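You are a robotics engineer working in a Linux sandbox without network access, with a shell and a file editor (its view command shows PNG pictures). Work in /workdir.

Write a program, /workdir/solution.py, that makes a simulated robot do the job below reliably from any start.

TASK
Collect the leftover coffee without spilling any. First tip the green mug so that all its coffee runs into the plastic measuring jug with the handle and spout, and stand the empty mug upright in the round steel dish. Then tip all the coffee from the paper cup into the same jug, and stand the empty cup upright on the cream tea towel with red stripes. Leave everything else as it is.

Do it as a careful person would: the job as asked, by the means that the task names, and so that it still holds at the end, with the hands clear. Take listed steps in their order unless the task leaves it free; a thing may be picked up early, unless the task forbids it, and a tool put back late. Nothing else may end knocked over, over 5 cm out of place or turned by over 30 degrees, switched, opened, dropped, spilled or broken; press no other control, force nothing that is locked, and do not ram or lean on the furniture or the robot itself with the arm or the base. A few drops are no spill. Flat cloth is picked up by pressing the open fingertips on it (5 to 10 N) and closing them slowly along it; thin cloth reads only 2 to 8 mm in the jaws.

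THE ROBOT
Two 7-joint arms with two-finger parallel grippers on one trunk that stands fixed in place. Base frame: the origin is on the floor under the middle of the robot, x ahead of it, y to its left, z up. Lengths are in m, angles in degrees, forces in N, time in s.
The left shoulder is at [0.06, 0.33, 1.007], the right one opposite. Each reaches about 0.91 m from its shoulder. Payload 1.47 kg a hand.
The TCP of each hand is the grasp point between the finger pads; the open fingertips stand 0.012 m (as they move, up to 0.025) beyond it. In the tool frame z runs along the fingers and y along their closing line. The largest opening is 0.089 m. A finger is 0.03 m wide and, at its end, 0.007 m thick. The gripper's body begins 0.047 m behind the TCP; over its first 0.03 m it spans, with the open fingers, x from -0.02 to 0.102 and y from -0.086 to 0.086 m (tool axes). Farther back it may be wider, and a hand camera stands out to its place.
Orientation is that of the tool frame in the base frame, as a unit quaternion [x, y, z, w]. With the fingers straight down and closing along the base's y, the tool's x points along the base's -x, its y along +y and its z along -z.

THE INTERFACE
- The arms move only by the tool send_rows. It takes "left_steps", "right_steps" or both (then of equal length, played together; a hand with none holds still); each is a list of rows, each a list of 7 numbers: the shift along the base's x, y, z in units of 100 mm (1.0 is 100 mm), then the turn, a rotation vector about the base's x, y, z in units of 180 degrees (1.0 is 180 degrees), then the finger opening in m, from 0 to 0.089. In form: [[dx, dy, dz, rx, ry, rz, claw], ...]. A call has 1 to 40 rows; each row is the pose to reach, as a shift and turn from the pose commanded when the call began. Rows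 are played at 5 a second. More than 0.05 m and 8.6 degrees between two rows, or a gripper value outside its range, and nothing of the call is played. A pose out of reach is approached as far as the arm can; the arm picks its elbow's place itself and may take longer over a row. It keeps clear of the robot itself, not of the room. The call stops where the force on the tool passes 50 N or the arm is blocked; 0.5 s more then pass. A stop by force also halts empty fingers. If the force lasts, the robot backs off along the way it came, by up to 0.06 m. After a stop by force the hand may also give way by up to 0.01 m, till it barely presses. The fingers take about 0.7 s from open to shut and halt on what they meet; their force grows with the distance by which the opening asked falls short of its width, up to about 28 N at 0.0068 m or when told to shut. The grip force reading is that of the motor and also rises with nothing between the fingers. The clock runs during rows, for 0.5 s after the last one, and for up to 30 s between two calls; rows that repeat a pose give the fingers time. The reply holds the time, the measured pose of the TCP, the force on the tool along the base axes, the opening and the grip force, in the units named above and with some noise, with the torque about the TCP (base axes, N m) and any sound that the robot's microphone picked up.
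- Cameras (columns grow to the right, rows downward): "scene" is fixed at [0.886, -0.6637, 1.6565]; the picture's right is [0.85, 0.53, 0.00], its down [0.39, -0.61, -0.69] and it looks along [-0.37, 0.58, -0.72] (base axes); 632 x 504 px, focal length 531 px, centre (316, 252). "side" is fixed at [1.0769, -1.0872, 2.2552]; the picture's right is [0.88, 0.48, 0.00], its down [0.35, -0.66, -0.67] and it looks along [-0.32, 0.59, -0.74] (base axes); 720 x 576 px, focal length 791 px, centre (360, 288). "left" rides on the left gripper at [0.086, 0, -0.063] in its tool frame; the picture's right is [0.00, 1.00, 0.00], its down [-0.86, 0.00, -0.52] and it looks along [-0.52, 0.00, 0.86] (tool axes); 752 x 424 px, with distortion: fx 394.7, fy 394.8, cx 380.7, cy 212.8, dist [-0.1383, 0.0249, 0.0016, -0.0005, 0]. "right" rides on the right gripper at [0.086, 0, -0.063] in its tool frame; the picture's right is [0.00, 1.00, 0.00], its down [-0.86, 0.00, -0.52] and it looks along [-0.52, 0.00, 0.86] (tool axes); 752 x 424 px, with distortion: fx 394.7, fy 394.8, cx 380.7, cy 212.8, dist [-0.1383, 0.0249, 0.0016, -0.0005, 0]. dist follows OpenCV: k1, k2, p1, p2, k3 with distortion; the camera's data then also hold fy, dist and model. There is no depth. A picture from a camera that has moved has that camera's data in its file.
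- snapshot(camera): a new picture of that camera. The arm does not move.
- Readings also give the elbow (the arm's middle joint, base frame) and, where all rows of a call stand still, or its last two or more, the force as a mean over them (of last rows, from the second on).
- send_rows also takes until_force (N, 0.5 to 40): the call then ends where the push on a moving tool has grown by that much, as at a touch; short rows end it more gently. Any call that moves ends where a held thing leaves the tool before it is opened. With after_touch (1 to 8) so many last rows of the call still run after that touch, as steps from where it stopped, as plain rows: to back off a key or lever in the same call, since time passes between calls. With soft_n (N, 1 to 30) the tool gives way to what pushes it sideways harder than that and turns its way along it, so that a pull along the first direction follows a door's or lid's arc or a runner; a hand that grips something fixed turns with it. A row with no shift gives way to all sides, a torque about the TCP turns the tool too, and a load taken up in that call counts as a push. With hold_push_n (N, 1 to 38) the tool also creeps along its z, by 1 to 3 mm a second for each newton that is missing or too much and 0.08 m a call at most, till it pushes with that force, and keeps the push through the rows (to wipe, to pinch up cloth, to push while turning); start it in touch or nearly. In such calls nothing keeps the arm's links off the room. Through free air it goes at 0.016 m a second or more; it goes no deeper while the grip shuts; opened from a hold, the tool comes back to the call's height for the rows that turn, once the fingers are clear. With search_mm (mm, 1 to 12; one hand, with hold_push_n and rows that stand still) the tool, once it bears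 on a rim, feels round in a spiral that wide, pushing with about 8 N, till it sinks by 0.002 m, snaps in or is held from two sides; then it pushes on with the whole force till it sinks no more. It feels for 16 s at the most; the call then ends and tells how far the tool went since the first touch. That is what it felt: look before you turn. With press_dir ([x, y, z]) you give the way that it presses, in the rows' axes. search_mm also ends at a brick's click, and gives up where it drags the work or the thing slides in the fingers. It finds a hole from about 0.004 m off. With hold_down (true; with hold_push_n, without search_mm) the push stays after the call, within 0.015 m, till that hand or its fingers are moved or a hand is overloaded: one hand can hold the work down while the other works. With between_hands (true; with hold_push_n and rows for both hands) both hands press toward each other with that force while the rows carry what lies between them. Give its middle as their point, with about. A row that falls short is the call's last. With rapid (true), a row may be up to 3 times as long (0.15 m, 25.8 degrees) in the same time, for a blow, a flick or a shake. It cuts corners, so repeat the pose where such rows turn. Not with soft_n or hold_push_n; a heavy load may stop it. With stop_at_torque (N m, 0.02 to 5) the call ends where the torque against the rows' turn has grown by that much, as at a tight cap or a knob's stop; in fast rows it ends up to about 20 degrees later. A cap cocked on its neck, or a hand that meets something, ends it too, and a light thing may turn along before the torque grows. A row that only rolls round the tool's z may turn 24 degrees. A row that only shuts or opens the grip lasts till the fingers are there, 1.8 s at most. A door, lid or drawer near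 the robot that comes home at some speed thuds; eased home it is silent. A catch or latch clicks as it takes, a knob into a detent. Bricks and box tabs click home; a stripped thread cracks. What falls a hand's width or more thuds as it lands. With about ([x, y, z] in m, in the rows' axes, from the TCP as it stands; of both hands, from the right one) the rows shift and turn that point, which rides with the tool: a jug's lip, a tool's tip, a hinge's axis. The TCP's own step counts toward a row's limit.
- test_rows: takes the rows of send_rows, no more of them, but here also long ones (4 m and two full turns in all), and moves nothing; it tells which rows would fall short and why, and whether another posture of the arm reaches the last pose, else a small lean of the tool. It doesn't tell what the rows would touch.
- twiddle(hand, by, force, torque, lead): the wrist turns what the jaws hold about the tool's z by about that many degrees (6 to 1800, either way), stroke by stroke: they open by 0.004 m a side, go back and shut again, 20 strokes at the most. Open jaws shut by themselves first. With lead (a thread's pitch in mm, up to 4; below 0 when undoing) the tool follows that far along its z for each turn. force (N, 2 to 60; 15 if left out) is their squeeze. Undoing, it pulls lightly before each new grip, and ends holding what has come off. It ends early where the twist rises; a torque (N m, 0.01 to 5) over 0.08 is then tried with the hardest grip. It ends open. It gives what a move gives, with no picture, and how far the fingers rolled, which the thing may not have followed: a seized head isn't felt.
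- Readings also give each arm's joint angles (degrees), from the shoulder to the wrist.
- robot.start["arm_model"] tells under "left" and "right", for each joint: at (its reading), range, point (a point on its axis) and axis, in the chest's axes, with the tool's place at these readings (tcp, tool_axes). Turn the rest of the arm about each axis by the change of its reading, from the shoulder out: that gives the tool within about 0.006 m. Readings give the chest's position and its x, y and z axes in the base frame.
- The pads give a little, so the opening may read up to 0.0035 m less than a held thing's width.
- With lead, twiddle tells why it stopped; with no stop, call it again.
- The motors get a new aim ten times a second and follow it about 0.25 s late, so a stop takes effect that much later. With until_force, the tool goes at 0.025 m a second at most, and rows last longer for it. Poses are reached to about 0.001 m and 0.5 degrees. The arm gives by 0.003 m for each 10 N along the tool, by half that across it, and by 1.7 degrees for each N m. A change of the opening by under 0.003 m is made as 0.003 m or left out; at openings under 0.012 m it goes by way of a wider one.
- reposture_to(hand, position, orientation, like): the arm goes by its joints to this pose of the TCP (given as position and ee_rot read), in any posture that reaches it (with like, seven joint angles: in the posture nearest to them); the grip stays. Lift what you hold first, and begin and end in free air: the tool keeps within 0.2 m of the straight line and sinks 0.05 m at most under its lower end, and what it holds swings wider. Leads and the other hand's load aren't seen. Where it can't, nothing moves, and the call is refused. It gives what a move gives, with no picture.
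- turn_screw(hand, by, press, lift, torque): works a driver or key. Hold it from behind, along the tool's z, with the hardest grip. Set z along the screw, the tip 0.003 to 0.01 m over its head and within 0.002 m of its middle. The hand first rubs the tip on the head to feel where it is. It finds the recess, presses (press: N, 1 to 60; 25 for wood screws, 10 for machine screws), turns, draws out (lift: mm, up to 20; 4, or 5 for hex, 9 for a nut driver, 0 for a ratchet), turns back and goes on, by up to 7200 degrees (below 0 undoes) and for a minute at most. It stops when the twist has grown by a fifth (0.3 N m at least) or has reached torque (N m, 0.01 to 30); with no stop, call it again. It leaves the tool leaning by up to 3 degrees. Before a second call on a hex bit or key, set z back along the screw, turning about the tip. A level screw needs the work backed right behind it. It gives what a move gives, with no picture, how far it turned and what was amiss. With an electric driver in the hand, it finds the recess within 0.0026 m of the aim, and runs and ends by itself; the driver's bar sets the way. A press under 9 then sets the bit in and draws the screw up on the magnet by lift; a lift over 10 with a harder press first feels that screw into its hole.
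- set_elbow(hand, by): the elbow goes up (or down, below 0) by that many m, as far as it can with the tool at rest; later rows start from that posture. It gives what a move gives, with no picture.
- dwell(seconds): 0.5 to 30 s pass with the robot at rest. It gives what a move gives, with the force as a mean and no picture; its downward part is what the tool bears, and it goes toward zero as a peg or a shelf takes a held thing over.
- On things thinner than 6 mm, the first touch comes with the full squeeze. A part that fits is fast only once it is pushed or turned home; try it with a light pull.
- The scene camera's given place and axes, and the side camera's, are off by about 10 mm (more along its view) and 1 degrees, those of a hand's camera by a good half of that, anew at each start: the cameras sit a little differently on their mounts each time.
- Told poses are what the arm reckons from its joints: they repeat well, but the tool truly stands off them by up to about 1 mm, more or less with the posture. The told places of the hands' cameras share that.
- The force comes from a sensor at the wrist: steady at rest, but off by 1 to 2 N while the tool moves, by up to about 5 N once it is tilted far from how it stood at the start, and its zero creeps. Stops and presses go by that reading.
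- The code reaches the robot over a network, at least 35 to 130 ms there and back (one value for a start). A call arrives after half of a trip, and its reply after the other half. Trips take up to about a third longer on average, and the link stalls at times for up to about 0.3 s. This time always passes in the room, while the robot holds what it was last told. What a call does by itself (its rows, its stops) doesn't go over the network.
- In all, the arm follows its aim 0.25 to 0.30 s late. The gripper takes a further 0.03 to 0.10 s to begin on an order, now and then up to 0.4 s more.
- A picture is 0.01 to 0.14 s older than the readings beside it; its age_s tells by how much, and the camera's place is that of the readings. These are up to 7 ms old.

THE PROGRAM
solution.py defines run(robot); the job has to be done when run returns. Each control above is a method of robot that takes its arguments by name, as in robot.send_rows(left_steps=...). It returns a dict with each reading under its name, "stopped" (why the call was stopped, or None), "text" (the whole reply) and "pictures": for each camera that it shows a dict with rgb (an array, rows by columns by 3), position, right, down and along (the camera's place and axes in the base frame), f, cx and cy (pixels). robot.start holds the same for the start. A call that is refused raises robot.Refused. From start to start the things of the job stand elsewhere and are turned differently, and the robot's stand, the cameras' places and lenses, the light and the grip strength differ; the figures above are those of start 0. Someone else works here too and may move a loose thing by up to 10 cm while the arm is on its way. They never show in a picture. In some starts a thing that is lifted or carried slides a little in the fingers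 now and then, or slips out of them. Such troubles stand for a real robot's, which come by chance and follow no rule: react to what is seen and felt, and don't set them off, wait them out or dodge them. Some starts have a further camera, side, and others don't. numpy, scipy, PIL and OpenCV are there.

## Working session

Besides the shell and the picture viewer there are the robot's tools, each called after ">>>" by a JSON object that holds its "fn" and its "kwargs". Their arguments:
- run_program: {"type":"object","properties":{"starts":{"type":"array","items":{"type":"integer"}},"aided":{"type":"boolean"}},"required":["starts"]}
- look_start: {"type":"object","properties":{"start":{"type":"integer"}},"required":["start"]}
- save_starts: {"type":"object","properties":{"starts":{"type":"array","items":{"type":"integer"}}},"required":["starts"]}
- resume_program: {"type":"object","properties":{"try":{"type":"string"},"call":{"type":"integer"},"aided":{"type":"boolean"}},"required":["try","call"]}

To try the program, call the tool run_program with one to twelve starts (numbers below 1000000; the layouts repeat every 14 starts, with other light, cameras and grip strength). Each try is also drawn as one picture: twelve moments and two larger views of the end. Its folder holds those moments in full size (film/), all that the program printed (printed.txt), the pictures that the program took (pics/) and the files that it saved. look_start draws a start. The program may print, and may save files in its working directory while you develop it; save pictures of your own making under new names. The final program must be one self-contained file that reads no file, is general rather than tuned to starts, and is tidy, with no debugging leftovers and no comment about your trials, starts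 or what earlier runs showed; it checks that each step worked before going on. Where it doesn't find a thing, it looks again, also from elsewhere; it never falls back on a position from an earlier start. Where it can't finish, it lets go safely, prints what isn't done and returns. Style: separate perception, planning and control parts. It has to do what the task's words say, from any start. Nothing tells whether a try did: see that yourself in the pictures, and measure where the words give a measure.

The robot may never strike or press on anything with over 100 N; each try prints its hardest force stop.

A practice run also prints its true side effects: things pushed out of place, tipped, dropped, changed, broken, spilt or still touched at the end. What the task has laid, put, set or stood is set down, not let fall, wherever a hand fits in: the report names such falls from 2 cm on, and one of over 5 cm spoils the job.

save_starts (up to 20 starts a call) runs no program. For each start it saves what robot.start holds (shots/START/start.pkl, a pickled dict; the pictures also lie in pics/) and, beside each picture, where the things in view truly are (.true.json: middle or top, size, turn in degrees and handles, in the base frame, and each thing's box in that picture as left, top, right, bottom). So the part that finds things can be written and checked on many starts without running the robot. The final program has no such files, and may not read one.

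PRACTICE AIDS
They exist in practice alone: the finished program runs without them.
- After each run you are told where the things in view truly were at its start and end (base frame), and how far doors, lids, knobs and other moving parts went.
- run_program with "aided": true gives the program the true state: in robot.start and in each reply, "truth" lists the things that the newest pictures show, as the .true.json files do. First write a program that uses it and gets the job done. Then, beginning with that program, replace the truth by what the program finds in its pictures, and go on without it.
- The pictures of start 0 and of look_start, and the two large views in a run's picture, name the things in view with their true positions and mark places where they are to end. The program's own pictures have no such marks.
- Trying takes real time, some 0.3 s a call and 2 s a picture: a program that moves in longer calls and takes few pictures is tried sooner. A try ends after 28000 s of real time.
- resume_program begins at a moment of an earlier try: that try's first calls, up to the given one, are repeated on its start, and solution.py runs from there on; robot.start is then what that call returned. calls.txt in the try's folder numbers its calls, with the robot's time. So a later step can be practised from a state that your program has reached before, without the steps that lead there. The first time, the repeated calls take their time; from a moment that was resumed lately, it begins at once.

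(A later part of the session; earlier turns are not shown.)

>>> {"fn": "run_program", "kwargs": {"starts": [3,9,10,12,13,18], "aided": true}}

```text
start 3: the program ran to its end; ended at 258 s after 176 calls; force stops 0; side effects: none; picture: runs/008_start3/film.png
truly, at the start (base frame, m): mug middle [0.414, 0.223, 0.807], turned 82.0 degrees; measuring jug middle [0.509, -0.059, 0.832], turned 11.0 degrees; parts dish top [0.453, 0.541, 0.774], turned 60.0 degrees; paper cup middle [0.561, -0.473, 0.816], turned -67.0 degrees; striped linen tea towel middle [0.841, 0.05, 0.761], its own corners [[0.631, 0.355, 0.761], [0.634, -0.245, 0.761], [1.057, -0.248, 0.761], [1.053, 0.351, 0.762]], 100% lying open
truly, at the end (base frame, m): mug middle [0.446, 0.551, 0.821], turned 130.0 degrees; measuring jug middle [0.509, -0.059, 0.832], turned 11.0 degrees; parts dish top [0.453, 0.541, 0.774], turned 60.0 degrees; paper cup middle [0.769, 0.05, 0.817], turned -51.0 degrees; striped linen tea towel middle [0.841, 0.05, 0.761], its own corners [[0.631, 0.355, 0.761], [0.634, -0.245, 0.761], [1.057, -0.248, 0.761], [1.053, 0.351, 0.762]], 100% lying open; tare key middle [0.676, 0.416, 0.777], slid to -0.0 (shut 0.0, open 0.002); steel carabiner middle [0.669, -0.329, 0.767], turned -82.0 degrees; white slider pen middle [0.74, -0.346, 0.769], turned -92.0 degrees; blue slider pen middle [0.766, -0.35, 0.769], turned -87.0 degrees; orange slider pen middle [0.713, -0.352, 0.769], turned -86.0 degrees; steel parts dish middle [0.453, 0.541, 0.781], turned 60.0 degrees; scale power key middle [0.68, 0.484, 0.777], slid to -0.0 (shut 0.0, open 0.002); turntable key middle [0.816, -0.368, 0.777], slid to -0.0 (shut 0.0, open 0.002); pocket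 scale middle [0.722, 0.448, 0.769], turned -93.0 degrees; capsule cap middle [0.67, -0.397, 0.802], turned -90.0 degrees; turntable platter middle [0.898, -0.368, 0.792], turned to -0.0 degrees (shut 0.0, open 360.0)
truly, parts that move: tare key slides from 0 (shut) to 2 (open) mm: -0 at the start, -0 to -0 on the way, -0 at the end; scale power key slides from 0 (shut) to 2 (open) mm: -0 at the start, -0 to -0 on the way, -0 at the end; gauge zero key slides from 0 (shut) to 2 (open) mm: -0 at the start, -0 to -0 on the way, -0 at the end; gauge power key slides from 0 (shut) to 2 (open) mm: -0 at the start, -0 to -0 on the way, -0 at the end; fob light button slides from 0 (shut) to 2 (open) mm: -0 at the start, -0 to -0 on the way, -0 at the end; carabiner gate turns from 0 (shut) to 32 (open) degrees: -0 at the start, -0 to -0 on the way, -0 at the end; orange pen thumb slider slides from 0 (shut) to 8 (open) mm: 0 at the start, 0 to 0 on the way, 0 at the end; white pen thumb slider slides from 0 (shut) to 8 (open) mm: 0 at the start, 0 to 0 on the way, 0 at the end
   TRUTH paper cup [0.766 0.052 0.817] -> [0.769 0.05  0.817] yaw -51.0 tilt 0 call 166 ['put_down', 'stand_clear', 'release', 'set_fingers']
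Done.
cpu 93 s, calls 176, clock 256

start 9: the program ran to its end; ended at 261 s after 178 calls; force stops 0; side effects: none; picture: runs/008_start9/film.png
truly, at the start (base frame, m): mug middle [0.382, 0.148, 0.807], turned -13.0 degrees; measuring jug middle [0.416, -0.152, 0.832], turned -9.0 degrees; parts dish top [0.414, 0.441, 0.774], turned 23.0 degrees; paper cup middle [0.507, -0.505, 0.816], turned 164.0 degrees; striped linen tea towel middle [0.791, 0.05, 0.761], its own corners [[0.581, 0.355, 0.761], [0.584, -0.245, 0.761], [1.006, -0.249, 0.761], [1.004, 0.351, 0.762]], 100% lying open
truly, at the end (base frame, m): mug middle [0.42, 0.445, 0.821], turned 68.0 degrees; measuring jug middle [0.416, -0.152, 0.832], turned -9.0 degrees; parts dish top [0.414, 0.441, 0.774], turned 23.0 degrees; paper cup middle [0.72, 0.058, 0.817], turned -169.0 degrees; striped linen tea towel middle [0.791, 0.05, 0.761], its own corners [[0.581, 0.355, 0.761], [0.584, -0.245, 0.761], [1.006, -0.249, 0.761], [1.004, 0.351, 0.762]], 100% lying open; white slider pen middle [0.69, -0.346, 0.769], turned -92.0 degrees; blue slider pen middle [0.716, -0.35, 0.769], turned -87.0 degrees; steel carabiner middle [0.619, -0.329, 0.767], turned -82.0 degrees; carabiner gate middle [0.606, -0.33, 0.767], turned to -0.0 degrees (shut 0.0, open 32.0); orange slider pen middle [0.663, -0.352, 0.769], turned -86.0 degrees; steel parts dish middle [0.414, 0.441, 0.781], turned 23.0 degrees; turntable key middle [0.766, -0.368, 0.777], slid to -0.0 (shut 0.0, open 0.002); show case lid middle [1.077, -0.02, 0.79], turned to -0.0 degrees (shut 0.0, open 100.0); turntable platter middle [0.848, -0.368, 0.792], turned to -0.0 degrees (shut 0.0, open 360.0); capsule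 cap middle [0.62, -0.397, 0.802], turned -90.0 degrees; torch button middle [1.031, -0.265, 0.827], slid to -0.0 (shut 0.0, open 0.002)
truly, parts that move: tare key slides from 0 (shut) to 2 (open) mm: -0 at the start, -0 to -0 on the way, -0 at the end; scale power key slides from 0 (shut) to 2 (open) mm: -0 at the start, -0 to -0 on the way, -0 at the end; gauge zero key slides from 0 (shut) to 2 (open) mm: -0 at the start, -0 to -0 on the way, -0 at the end; gauge power key slides from 0 (shut) to 2 (open) mm: -0 at the start, -0 to -0 on the way, -0 at the end; contact arm turns from 0 (shut) to 78 (open) degrees: -0 at the start, -0 to -0 on the way, -0 at the end; lifting lever turns from 0 (shut) to 38 (open) degrees: -0 at the start, -0 to -0 on the way, -0 at the end; fob light button slides from 0 (shut) to 2 (open) mm: -0 at the start, -0 to -0 on the way, -0 at the end; carabiner gate turns from 0 (shut) to 32 (open) degrees: -0 at the start, -0 to -0 on the way, -0 at the end
   TRUTH mug [0.419 0.45  0.823] -> [0.42  0.445 0.821] yaw 68.0 tilt 0 call 89 ['put_down', 'stand_clear', 'release', 'set_fingers']
   TRUTH paper cup [0.718 0.056 0.817] -> [0.72  0.058 0.817] yaw -169.0 tilt 0 call 168 ['put_down', 'stand_clear', 'release', 'set_fingers']
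Done.
cpu 89 s, calls 178, clock 259

start 10: the program ran to its end; ended at 268 s after 178 calls; force stops 0; side effects: none; picture: runs/008_start10/film.png
truly, at the start (base frame, m): mug middle [0.51, 0.17, 0.807], turned -133.0 degrees; measuring jug middle [0.524, -0.113, 0.832], turned -82.0 degrees; parts dish top [0.505, 0.509, 0.774], turned 108.0 degrees; paper cup middle [0.421, -0.359, 0.816], turned 53.0 degrees; striped linen tea towel middle [0.841, 0.05, 0.761], its own corners [[0.631, 0.355, 0.761], [0.634, -0.245, 0.761], [1.057, -0.248, 0.761], [1.053, 0.351, 0.762]], 100% lying open
truly, at the end (base frame, m): mug middle [0.509, 0.494, 0.821], turned -90.0 degrees; measuring jug middle [0.524, -0.113, 0.832], turned -82.0 degrees; parts dish top [0.505, 0.509, 0.774], turned 109.0 degrees; paper cup middle [0.711, -0.01, 0.817], turned 39.0 degrees; striped linen tea towel middle [0.841, 0.05, 0.761], its own corners [[0.631, 0.355, 0.761], [0.634, -0.245, 0.761], [1.057, -0.248, 0.761], [1.054, 0.351, 0.762]], 100% lying open; steel carabiner middle [0.669, -0.329, 0.767], turned -82.0 degrees; carabiner gate middle [0.656, -0.33, 0.767], turned to -0.0 degrees (shut 0.0, open 32.0); white slider pen middle [0.74, -0.346, 0.769], turned -92.0 degrees; orange slider pen middle [0.713, -0.352, 0.769], turned -86.0 degrees; white pen thumb slider middle [0.74, -0.356, 0.776], slid to 0.0 (shut 0.0, open 0.008); blue slider pen middle [0.766, -0.35, 0.769], turned -87.0 degrees; orange pen thumb slider middle [0.714, -0.362, 0.776], slid to 0.0 (shut 0.0, open 0.008); blue pen thumb slider middle [0.766, -0.36, 0.776], slid to 0.0 (shut 0.0, open 0.008); capsule cap middle [0.67, -0.397, 0.802], turned -90.0 degrees;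 turntable key middle [0.816, -0.368, 0.777], slid to -0.0 (shut 0.0, open 0.002); felt tray middle [0.715, -0.382, 0.768], turned -90.0 degrees
truly, parts that move: tare key slides from 0 (shut) to 2 (open) mm: -0 at the start, -0 to -0 on the way, -0 at the end; scale power key slides from 0 (shut) to 2 (open) mm: -0 at the start, -0 to -0 on the way, -0 at the end; gauge zero key slides from 0 (shut) to 2 (open) mm: -0 at the start, -0 to -0 on the way, -0 at the end; gauge power key slides from 0 (shut) to 2 (open) mm: -0 at the start, -0 to -0 on the way, -0 at the end; fob light button slides from 0 (shut) to 2 (open) mm: -0 at the start, -0 to -0 on the way, -0 at the end; carabiner gate turns from 0 (shut) to 32 (open) degrees: -0 at the start, -0 to -0 on the way, -0 at the end; orange pen thumb slider slides from 0 (shut) to 8 (open) mm: 0 at the start, 0 to 0 on the way, 0 at the end; white pen thumb slider slides from 0 (shut) to 8 (open) mm: 0 at the start, 0 to 0 on the way, 0 at the end
   TRUTH paper cup [ 0.711 -0.01   0.821] -> [ 0.711 -0.01   0.817] yaw 39.0 tilt 0 call 168 ['put_down', 'stand_clear', 'release', 'set_fingers']
Done.
cpu 93 s, calls 178, clock 266

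start 12: the program ran to its end; ended at 262 s after 176 calls; force stops 0; side effects: none; picture: runs/008_start12/film.png
truly, at the start (base frame, m): mug middle [0.489, 0.128, 0.807], turned -156.0 degrees; measuring jug middle [0.48, -0.035, 0.832], turned -90.0 degrees; parts dish top [0.474, 0.476, 0.774], turned 85.0 degrees; paper cup middle [0.366, -0.436, 0.816], turned -103.0 degrees; striped linen tea towel middle [0.791, 0.1, 0.761], its own corners [[0.581, 0.405, 0.761], [0.584, -0.195, 0.761], [1.007, -0.198, 0.761], [1.003, 0.401, 0.762]], 100% lying open
truly, at the end (base frame, m): mug middle [0.477, 0.462, 0.821], turned -80.0 degrees; measuring jug middle [0.48, -0.035, 0.832], turned -90.0 degrees; parts dish top [0.474, 0.476, 0.774], turned 85.0 degrees; paper cup middle [0.655, 0.167, 0.817], turned 28.0 degrees; striped linen tea towel middle [0.791, 0.1, 0.761], its own corners [[0.581, 0.405, 0.761], [0.584, -0.195, 0.761], [1.007, -0.198, 0.761], [1.004, 0.401, 0.762]], 100% lying open; steel parts dish middle [0.474, 0.476, 0.781], turned 85.0 degrees; tare key middle [0.626, 0.466, 0.777], slid to -0.0 (shut 0.0, open 0.002); scale power key middle [0.63, 0.534, 0.777], slid to -0.0 (shut 0.0, open 0.002); pocket scale middle [0.672, 0.498, 0.769], turned -93.0 degrees; lifting lever middle [0.86, 0.418, 0.851], turned to -0.0 degrees (shut 0.0, open 38.0); gauge zero key middle [0.847, 0.475, 0.908], slid to -0.0 (shut 0.0, open 0.002); gauge power key middle [0.847, 0.495, 0.908], slid to -0.0 (shut 0.0, open 0.002)
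truly, parts that move: tare key slides from 0 (shut) to 2 (open) mm: -0 at the start, -0 to -0 on the way, -0 at the end; scale power key slides from 0 (shut) to 2 (open) mm: -0 at the start, -0 to -0 on the way, -0 at the end; gauge zero key slides from 0 (shut) to 2 (open) mm: -0 at the start, -0 to -0 on the way, -0 at the end; gauge power key slides from 0 (shut) to 2 (open) mm: -0 at the start, -0 to -0 on the way, -0 at the end; lifting lever turns from 0 (shut) to 38 (open) degrees: -0 at the start, -0 to -0 on the way, -0 at the end; fob light button slides from 0 (shut) to 2 (open) mm: -0 at the start, -0 to -0 on the way, -0 at the end; carabiner gate turns from 0 (shut) to 32 (open) degrees: -0 at the start, -0 to -0 on the way, -0 at the end; orange pen thumb slider slides from 0 (shut) to 8 (open) mm: 0 at the start, 0 to 0 on the way, 0 at the end
Done.
cpu 93 s, calls 176, clock 260

start 13: the program ran to its end; ended at 278 s after 178 calls; force stops 0; side effects: none; picture: runs/008_start13/film.png
truly, at the start (base frame, m): mug middle [0.441, 0.272, 0.807], turned -6.0 degrees; measuring jug middle [0.466, -0.121, 0.832], turned -45.0 degrees; parts dish top [0.51, 0.559, 0.774], turned -96.0 degrees; paper cup middle [0.42, -0.481, 0.816], turned 34.0 degrees; striped linen tea towel middle [0.841, 0.05, 0.761], its own corners [[0.631, 0.355, 0.761], [0.634, -0.245, 0.761], [1.057, -0.248, 0.761], [1.053, 0.351, 0.762]], 100% lying open
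truly, at the end (base frame, m): mug middle [0.52, 0.565, 0.821], turned 55.0 degrees; measuring jug middle [0.466, -0.121, 0.832], turned -45.0 degrees; paper cup middle [0.824, 0.055, 0.817], turned 162.0 degrees; striped linen tea towel middle [0.841, 0.05, 0.761], its own corners [[0.631, 0.355, 0.761], [0.634, -0.245, 0.761], [1.057, -0.248, 0.761], [1.053, 0.351, 0.762]], 100% lying open; lifting lever middle [0.91, 0.368, 0.851], turned to -0.0 degrees (shut 0.0, open 38.0)
truly, parts that move: tare key slides from 0 (shut) to 2 (open) mm: -0 at the start, -0 to -0 on the way, -0 at the end; scale power key slides from 0 (shut) to 2 (open) mm: -0 at the start, -0 to -0 on the way, -0 at the end; gauge zero key slides from 0 (shut) to 2 (open) mm: -0 at the start, -0 to -0 on the way, -0 at the end; gauge power key slides from 0 (shut) to 2 (open) mm: -0 at the start, -0 to -0 on the way, -0 at the end; fob light button slides from 0 (shut) to 2 (open) mm: -0 at the start, -0 to -0 on the way, -0 at the end; carabiner gate turns from 0 (shut) to 32 (open) degrees: -0 at the start, -0 to -0 on the way, -0 at the end; orange pen thumb slider slides from 0 (shut) to 8 (open) mm: 0 at the start, 0 to 0 on the way, 0 at the end; caliper slider slides from 0 (shut) to 150 (open) mm: -0 at the start, -0 to -0 on the way, -0 at the end
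   TRUTH mug [0.519 0.568 0.823] -> [0.52  0.565 0.821] yaw 55.0 tilt 0 call 88 ['put_down', 'stand_clear', 'release', 'set_fingers']
   TRUTH paper cup [0.827 0.055 0.818] -> [0.824 0.055 0.817] yaw 162.0 tilt 0 call 168 ['put_down', 'stand_clear', 'release', 'set_fingers']
Done.
cpu 88 s, calls 178, clock 275

start 18: the program ran to its end; ended at 261 s after 177 calls; force stops 0; side effects: none; picture: runs/008_start18/film.png
truly, at the start (base frame, m): mug middle [0.479, 0.18, 0.807], turned 20.0 degrees; measuring jug middle [0.472, -0.034, 0.832], turned 99.0 degrees; parts dish top [0.471, 0.445, 0.774], turned 128.0 degrees; paper cup middle [0.521, -0.398, 0.816], turned 179.0 degrees; striped linen tea towel middle [0.841, 0.1, 0.761], its own corners [[0.631, 0.405, 0.761], [0.634, -0.195, 0.761], [1.056, -0.199, 0.761], [1.054, 0.401, 0.762]], 100% lying open
truly, at the end (base frame, m): mug middle [0.471, 0.456, 0.821], turned 111.0 degrees; measuring jug middle [0.472, -0.034, 0.832], turned 99.0 degrees; parts dish top [0.471, 0.445, 0.774], turned 128.0 degrees; paper cup middle [0.823, 0.036, 0.817], turned 163.0 degrees; striped linen tea towel middle [0.841, 0.1, 0.761], its own corners [[0.631, 0.405, 0.761], [0.634, -0.195, 0.761], [1.057, -0.199, 0.761], [1.054, 0.401, 0.762]], 100% lying open; steel parts dish middle [0.471, 0.445, 0.781], turned 128.0 degrees; white slider pen middle [0.74, -0.296, 0.769], turned -92.0 degrees; blue slider pen middle [0.766, -0.3, 0.769], turned -87.0 degrees; steel carabiner middle [0.669, -0.279, 0.767], turned -82.0 degrees; orange slider pen middle [0.713, -0.302, 0.769], turned -86.0 degrees; carabiner gate middle [0.656, -0.28, 0.767], turned to -0.0 degrees (shut 0.0, open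 32.0); turntable key middle [0.816, -0.318, 0.777], slid to -0.0 (shut 0.0, open 0.002); orange pen thumb slider middle [0.714, -0.312, 0.776], slid to 0.0 (shut 0.0, open 0.008); turntable platter middle [0.898, -0.318, 0.792], turned to -0.0 degrees (shut 0.0, open 360.0); display turntable middle [0.887, -0.318, 0.774], turned -90.0 degrees; capsule cap middle [0.67, -0.347, 0.802], turned -90.0 degrees
truly, parts that move: tare key slides from 0 (shut) to 2 (open) mm: -0 at the start, -0 to -0 on the way, -0 at the end; scale power key slides from 0 (shut) to 2 (open) mm: -0 at the start, -0 to -0 on the way, -0 at the end; gauge zero key slides from 0 (shut) to 2 (open) mm: -0 at the start, -0 to -0 on the way, -0 at the end; gauge power key slides from 0 (shut) to 2 (open) mm: -0 at the start, -0 to -0 on the way, -0 at the end; fob light button slides from 0 (shut) to 2 (open) mm: -0 at the start, -0 to -0 on the way, -0 at the end; carabiner gate turns from 0 (shut) to 32 (open) degrees: -0 at the start, -0 to -0 on the way, -0 at the end; orange pen thumb slider slides from 0 (shut) to 8 (open) mm: 0 at the start, 0 to 0 on the way, 0 at the end; white pen thumb slider slides from 0 (shut) to 8 (open) mm: 0 at the start, 0 to 0 on the way, 0 at the end
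   TRUTH mug [0.469 0.459 0.822] -> [0.471 0.456 0.821] yaw 111.0 tilt 0 call 87 ['put_down', 'stand_clear', 'release', 'set_fingers']
   TRUTH paper cup [0.825 0.039 0.821] -> [0.823 0.036 0.817] yaw 163.0 tilt 0 call 167 ['put_down', 'stand_clear', 'release', 'set_fingers']
Done.
cpu 90 s, calls 177, clock 259
```

```bash
cd /workdir; for s in 3 9 10 12 13 18; do echo == $s; grep -o 'HELD slip([^)]*)' runs/008_start$s/trace.txt | tr '\n' ' ' | sed 's/HELD slip//g'; echo; grep -o 'err([^)]*)' runs/008_start$s/trace.txt | tr '\n' ' ' | sed 's/err//g'; echo; ls runs/008_start$s/pics | sed 's/.*_//' | sort | uniq -c | tr '\n' ' '; echo; done
```

```text
== 3
(-0,-0,2|-1) (-2,-1,1|-4) (-1,0,1|-1) (-0,-0,1|0) (-2,0,-0|2) (0,-0,-0|1) (0,-0,1|-0) (-2,-1,-1|1) (-1,-0,-0|0) (1,-0,-1|1) (1,-0,-1|0) (1,0,-1|0) (1,-0,-1|1) (0,-1,-0|0) (1,0,-1|0) (1,0,-1|0) (1,-0,0|-1) (0,0,-0|-1) (1,0,-1|0) 
(0,-2,1|1) (-3,-3,1|3) (-1,-1,0|-1) (-1,-2,-0|-0) (-1,-2,-1|-1) (-0,-2,-0|-1) (-1,-2,-0|1) (-1,-3,-2|1) (-1,-2,-1|-0) (-0,-1,-1|1) (-0,-1,-1|-0) (-1,-0,-1|0) (-0,-0,-1|-1) (-0,-2,-0|-0) (-0,-0,-1|-0) (0,-0,-2|0) (-0,-1,-0|1) (-1,-0,-1|1) (0,-0,-1|0) 
     33 left.json      33 left.png      33 right.json      33 right.png      33 scene.json      33 scene.png      33 side.json      33 side.png 
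== 9
(1,0,-1|-1) (-0,0,-0|-0) (-0,1,-0|0) (-1,-0,1|2) (-1,1,2|2) (-2,-1,1|2) (-1,1,1|-0) (-0,0,-0|2) (-0,-1,-0|5) (2,-1,-1|-0) (4,-0,-2|-0) (4,-1,-2|0) (4,-1,-1|-0) (1,-1,-1|-3) (3,-2,-2|-0) (3,-2,-2|-0) (4,-1,-2|1) (3,-2,-1|1) (3,-1,-2|0) 
(1,-1,-1|1) (-1,-1,0|-0) (-0,0,1|1) (1,-1,2|-1) (-0,0,2|-2) (-1,-2,1|-1) (-2,-0,1|0) (1,0,1|2) (2,-1,2|1) (0,-1,1|0) (1,-0,-1|0) (1,-2,-0|1) (1,-1,-0|0) (-2,-2,0|1) (1,-2,-2|-0) (1,-2,-1|0) (2,-1,-0|1) (0,-2,0|-1) (-0,-1,0|-0) 
     33 left.json      33 left.png      33 right.json      33 right.png      33 scene.json      33 scene.png      33 side.json      33 side.png 
== 10
(-0,1,1|2) (0,1,-1|4) (-1,1,-1|2) (-0,1,-0|0) (0,1,1|2) (4,1,-1|13) (4,2,-2|15) (7,2,-3|15) (7,1,-7|15) (1,0,1|-0) (-0,0,1|-2) (0,-0,1|-1) (2,0,0|-1) (2,0,1|-0) (2,-0,5|-0) (2,-0,5|-0) (2,-1,8|-0) (7,-2,-24|-8) (6,0,-24|-9) 
(-1,2,1|2) (1,1,-1|-0) (-0,2,-1|-3) (-1,2,1|-0) (-0,1,0|-1) (-0,1,0|-0) (-2,3,-1|0) (-1,4,-0|0) (-1,5,1|0) (-2,-0,-0|1) (-3,0,0|0) (-2,-1,-1|-1) (-2,-0,-1|0) (-2,-0,-1|1) (-1,-0,-0|1) (-1,-0,-3|-1) (-2,-1,0|-1) (0,-2,-2|-1) (-2,0,-1|0) 
     33 left.json      33 left.png      33 right.json      33 right.png      33 scene.json      33 scene.png      33 side.json      33 side.png 
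== 12
(1,0,-0|-2) (1,0,1|-2) (1,1,-1|-1) (1,1,-1|0) (1,0,-1|1) (1,1,-1|1) (0,0,-1|-2) (1,0,-1|0) (1,0,-1|-1) (1,1,-2|2) (1,0,-2|1) (2,0,-1|1) (2,-1,-1|-0) (1,-0,-2|1) (1,0,-1|1) (1,0,-1|1) (1,0,-1|1) (2,-0,-2|2) (2,0,-2|1) 
(-0,-0,1|2) (-1,0,1|-2) (0,-1,-0|-2) (0,0,0|0) (0,-1,1|-1) (1,-0,1|0) (-1,0,-0|2) (1,0,1|0) (0,1,-0|1) (-1,2,-0|1) (-1,1,-0|-1) (0,0,1|-0) (-0,-0,2|0) (-1,-0,0|-0) (-0,-1,1|-0) (0,1,1|-1) (0,1,1|-1) (1,-0,1|2) (1,0,0|-1) 
     33 left.json      33 left.png      33 right.json      33 right.png      33 scene.json      33 scene.png      33 side.json      33 side.png 
== 13
(-0,0,1|0) (-0,0,1|-0) (-0,0,1|-2) (-1,-0,2|1) (-2,-1,1|1) (1,-0,1|5) (0,0,1|4) (1,-0,-2|4) (1,-0,-3|5) (1,-0,1|-2) (1,0,-2|1) (3,-1,-2|1) (2,-1,-1|1) (2,-1,-1|0) (2,-1,0|-0) (2,-1,0|-0) (2,-0,-2|2) (3,-1,-2|2) (5,0,-1|0) 
(3,1,-0|1) (2,1,-1|-0) (2,2,-1|1) (2,2,1|-0) (1,1,2|-0) (2,0,2|-1) (2,1,-1|-0) (3,1,0|-2) (5,1,0|-1) (-0,0,-1|2) (-0,1,-2|1) (1,-0,-2|-0) (1,-1,-1|-0) (-0,-1,-1|0) (1,-1,-1|0) (-0,-1,-0|-1) (1,-1,-2|2) (1,-0,-2|-1) (4,1,-2|0) 
     33 left.json      33 left.png      33 right.json      33 right.png      33 scene.json      33 scene.png      33 side.json      33 side.png 
== 18
(-0,0,-1|-1) (-1,-0,-1|0) (-2,-0,-8|2) (-2,-0,-9|2) (-2,-0,-9|2) (-2,-0,-8|3) (-1,-1,-8|2) (-1,0,-7|2) (-3,0,-11|2) (2,0,-2|-1) (2,0,-2|-1) (3,-0,-2|-0) (3,-1,-1|-0) (3,-1,-2|-0) (2,-0,-3|-1) (2,-0,-3|-1) (3,-0,-1|-0) (1,0,5|-5) (2,0,5|-4) (2,-0,13|-9) 
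(-2,-0,1|1) (-2,-0,1|0) (-2,-0,1|-1) (-2,0,0|0) (-2,-0,-1|0) (-1,-0,-0|1) (-2,0,1|0) (-1,1,2|-2) (-4,1,1|-3) (0,-1,-1|1) (0,-1,-0|-1) (1,-1,1|0) (1,-1,1|-0) (1,-1,-0|0) (-0,0,-2|0) (0,-0,-1|0) (1,-0,0|1) (-1,-1,1|1) (0,-1,1|0) (0,-1,1|1) 
     33 left.json      33 left.png      33 right.json      33 right.png      33 scene.json      33 scene.png      33 side.json      33 side.png 
```

View /workdir/runs/008_start13/film.png

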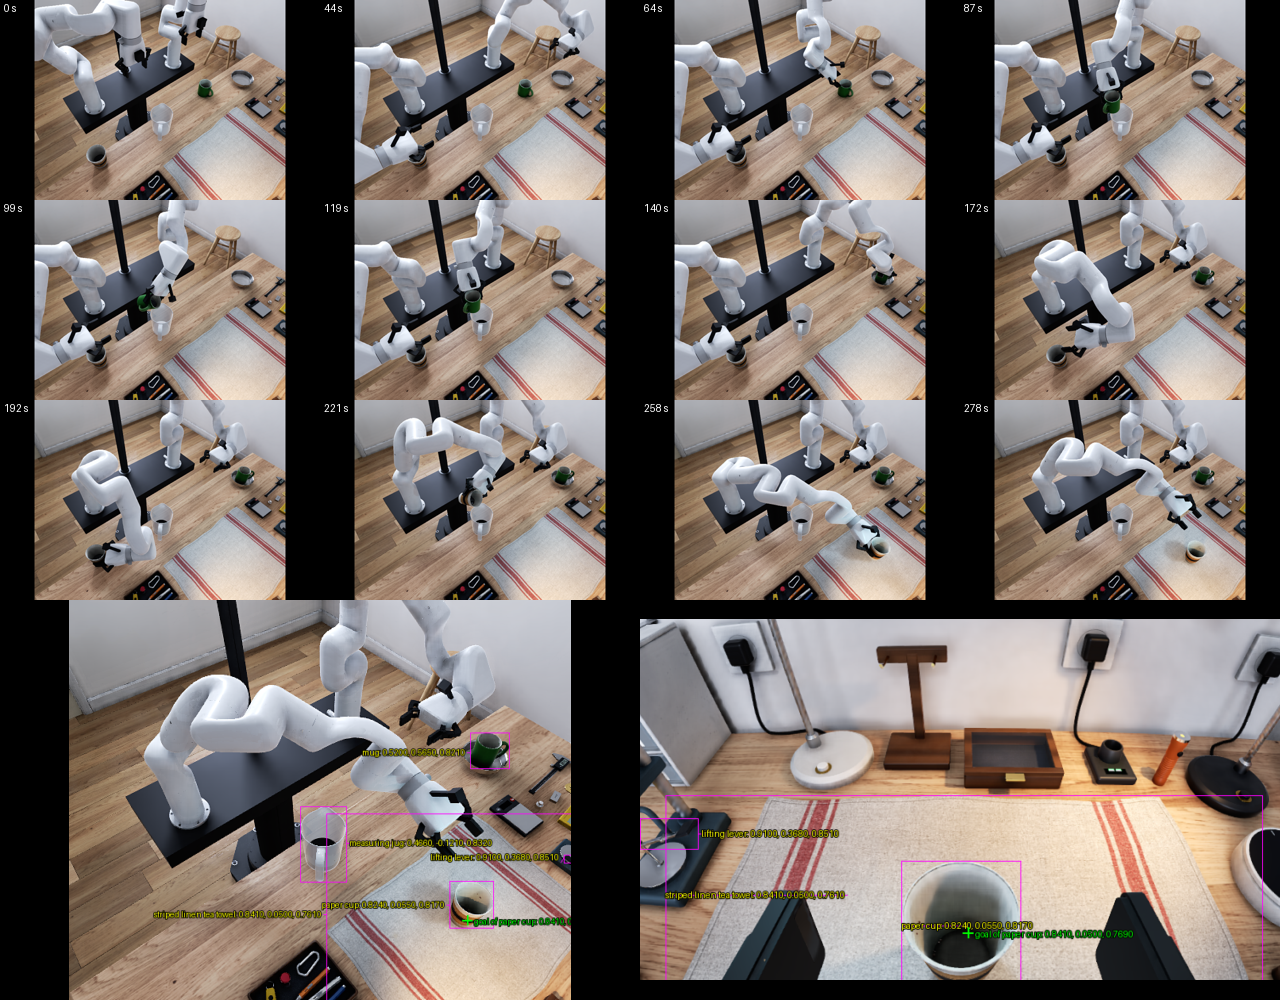

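```bash
cd /workdir; cut -c1-210 runs/008_start10/trace.txt | sed 's/\[[-0-9, ]*\] F/F/' | awk '/^1[3-7][0-9] t/{f=1} f' | tail -40
```

```text
134 t 214.0 pour/tip_out right [0.4723, -0.1595, 0.9812] F [-0.2, -0.1, -0.5] w 0.0695 4.5  
      fits 66 65 52 72 | jug e1 y0 f65 | ish e2 f66 | mug e1 y-3 f72 | HELD slip(2,0,1|-0) | err(-2,-0,-1|1)
139 t 222.3 pour/tip_out right [0.4988, -0.1322, 0.9837] F [-0.3, -0.4, 0.2] w 0.0695 3.5  
140 t 225.5 pour/tip_out/has_run_dry/rest right [0.4987, -0.1326, 0.984] F [-0.3, -0.6, 0.2] w 0.0695 3.7  
      fits 59 63 55 72 8 | jug e2 y0 f63 | ish e2 f66 | mug e1 y-3 f72 | HELD slip(2,-0,5|-0) | err(-1,-0,-0|1)
145 t 228.2 pour/tip_out/move right [0.4971, -0.136, 0.984] F [-0.3, -0.4, 0.2] w 0.0691 2.7  
146 t 235.1 pour/tip_out right [0.4873, -0.1456, 0.9909] F [-0.1, -0.1, 0.6] w 0.0691 3.4  
      fits 96 | jug e2 y0 f63 | ish e2 f66 | mug e1 y-3 f72 | HELD slip(2,-0,5|-0) | err(-1,-0,-3|-1)
      fits 54 66 52 71 | jug e1 y0 f66 | ish e2 f66 | mug e1 y-3 f71 | HELD slip(2,-1,8|-0) | err(-2,-1,0|-1)
151 t 238.9 put_down/carry/raise_load/move right [0.4868, -0.1463, 0.9877] F [-0.2, 0.0, 0.6] w 0.0691 3.7  
152 t 243.5 put_down/carry right [0.7104, -0.0196, 0.9882] F [-0.2, -0.1, 0.8] w 0.0709 8.3  
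      fits 23 42 67 54 75 | jug e2 y0 f67 | ish e2 f66 | mug e3 y-3 f75 | HELD slip(7,-2,-24|-8) | err(0,-2,-2|-1)
157 t 248.1 put_down/move right [0.7086, -0.0247, 0.8935] F [-0.3, 0.0, 0.7] w 0.0709 8.7  
      fits 46 65 61 71 | jug e1 y0 f65 | ish e2 f66 | mug e3 y-3 f71 | HELD slip(6,0,-24|-9) | err(-2,0,-1|0)
162 t 251.7 put_down/touch_down/move right [0.7107, -0.0247, 0.8775] F [-0.4, 0.0, 0.8] w 0.0709 8.7  
163 t 256.0 put_down/touch_down/feel right [0.7107, -0.0251, 0.8451] F [-0.2, 0.1, 0.8] w 0.0706 7.0  
      fits 46 68 61 70 | jug e1 y0 f68 | ish e2 f66 | mug e3 y-3 f70 | cup e2 f42
   TRUTH paper cup [ 0.711 -0.01   0.821] -> [ 0.711 -0.01   0.817] yaw 39.0 tilt 0 call 168 ['put_down', 'stand_clear', 'release', 'set_fingers']
168 t 259.4 put_down/stand_clear/release/set_fingers right [0.7108, -0.025, 0.8442] F [-0.4, 0.0, 0.8] w 0.0889 0.1  
169 t 262.4 put_down/stand_clear/withdraw/move right [0.7113, -0.1046, 0.8514] F [-0.2, -0.3, 1.0] w 0.0889 0.1  
170 t 265.5 put_down/stand_clear/withdraw/move right [0.7107, -0.1041, 1.0199] F [-0.3, 0.2, 0.7] w 0.0889 0.1  
      fits 64 58 75 57 93 | jug e1 y0 f64 | ish e2 f66 | mug e2 y-3 f75 | cup e2 f57
      fits 65 59 75 57 | jug e1 y0 f65 | ish e2 f66 | mug e1 y-3 f75 | cup e2 f57
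```

```bash
cd /workdir; cut -c1-210 runs/008_start18/trace.txt | sed 's/\[[-0-9, ]*\] F/F/' | awk '/^1[4-7][0-9] t/{f=1} f' | tail -26
```

```text
144 t 224.1 pour/tip_out right [0.4397, -0.095, 1.0016] F [-1.6, 0.7, -0.3] w 0.0699 4.9  
      fits 94 | jug e1 y0 f65 | ish e4 f64 | mug e2 y0 f75 | HELD slip(2,-0,-3|-1) | err(0,-0,-1|0)
      fits 57 63 67 77 | jug e1 y0 f63 | ish e4 f67 | mug e1 y0 f77 | HELD slip(3,-0,-1|-0) | err(1,-0,0|1)
149 t 227.8 put_down/carry/raise_load/move right [0.4399, -0.095, 0.9995] F [-1.7, 0.8, -0.2] w 0.0699 4.0  
150 t 234.5 put_down/carry right [0.821, 0.0318, 0.9995] F [-0.8, 0.5, -0.4] w 0.0696 3.5  
      fits 46 64 63 74 | jug e1 y0 f64 | ish e4 f63 | mug e1 y0 f74 | HELD slip(1,0,5|-5) | err(-1,-1,1|1)
155 t 239.7 put_down/move right [0.8221, 0.0329, 0.8652] F [-1.0, 0.8, -0.5] w 0.0696 4.0  
      fits 54 65 64 74 | jug e1 y0 f65 | ish e4 f64 | mug e2 y0 f74 | HELD slip(2,0,5|-4) | err(0,-1,1|0)
160 t 242.8 put_down/touch_down/move right [0.8213, 0.0322, 0.8502] F [-0.9, 0.8, -0.4] w 0.0696 3.8  
161 t 247.0 put_down/touch_down/feel right [0.8208, 0.0315, 0.8164] F [-0.8, 0.8, -0.3] w 0.0692 2.9  
      fits 51 | jug e1 y0 f65 | ish e4 f64 | mug e2 y0 f74 | HELD slip(2,-0,13|-9) | err(0,-1,1|1)
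166 t 250.2 put_down/touch_down/look/check_hold/set_fingers right [0.8208, 0.0313, 0.8169] F [-0.8, 0.8, -0.4] w 0.0668 4.3  
      fits 68 63 74 | jug e1 y0 f68 | ish e4 f63 | mug e1 y0 f74 | cup e4 f42
   TRUTH paper cup [0.825 0.039 0.821] -> [0.823 0.036 0.817] yaw 163.0 tilt 0 call 167 ['put_down', 'stand_clear', 'release', 'set_fingers']
167 t 252.5 put_down/stand_clear/release/set_fingers right [0.8208, 0.0313, 0.8169] F [-0.8, 0.6, -0.2] w 0.0884 0.1  
168 t 255.3 put_down/stand_clear/withdraw/move right [0.7821, -0.0364, 0.832] F [-1.0, 0.8, -0.3] w 0.0884 0.1  
169 t 258.6 put_down/stand_clear/withdraw/move right [0.7817, -0.0368, 1.0206] F [-0.7, 0.9, -0.4] w 0.0884 0.1  
      fits 67 64 71 65 98 | jug e1 y0 f67 | ish e4 f64 | mug e1 y0 f71 | cup e0 f65
      fits 65 65 71 65 | jug e2 y0 f65 | ish e4 f65 | mug e1 y0 f71 | cup e0 f65
```

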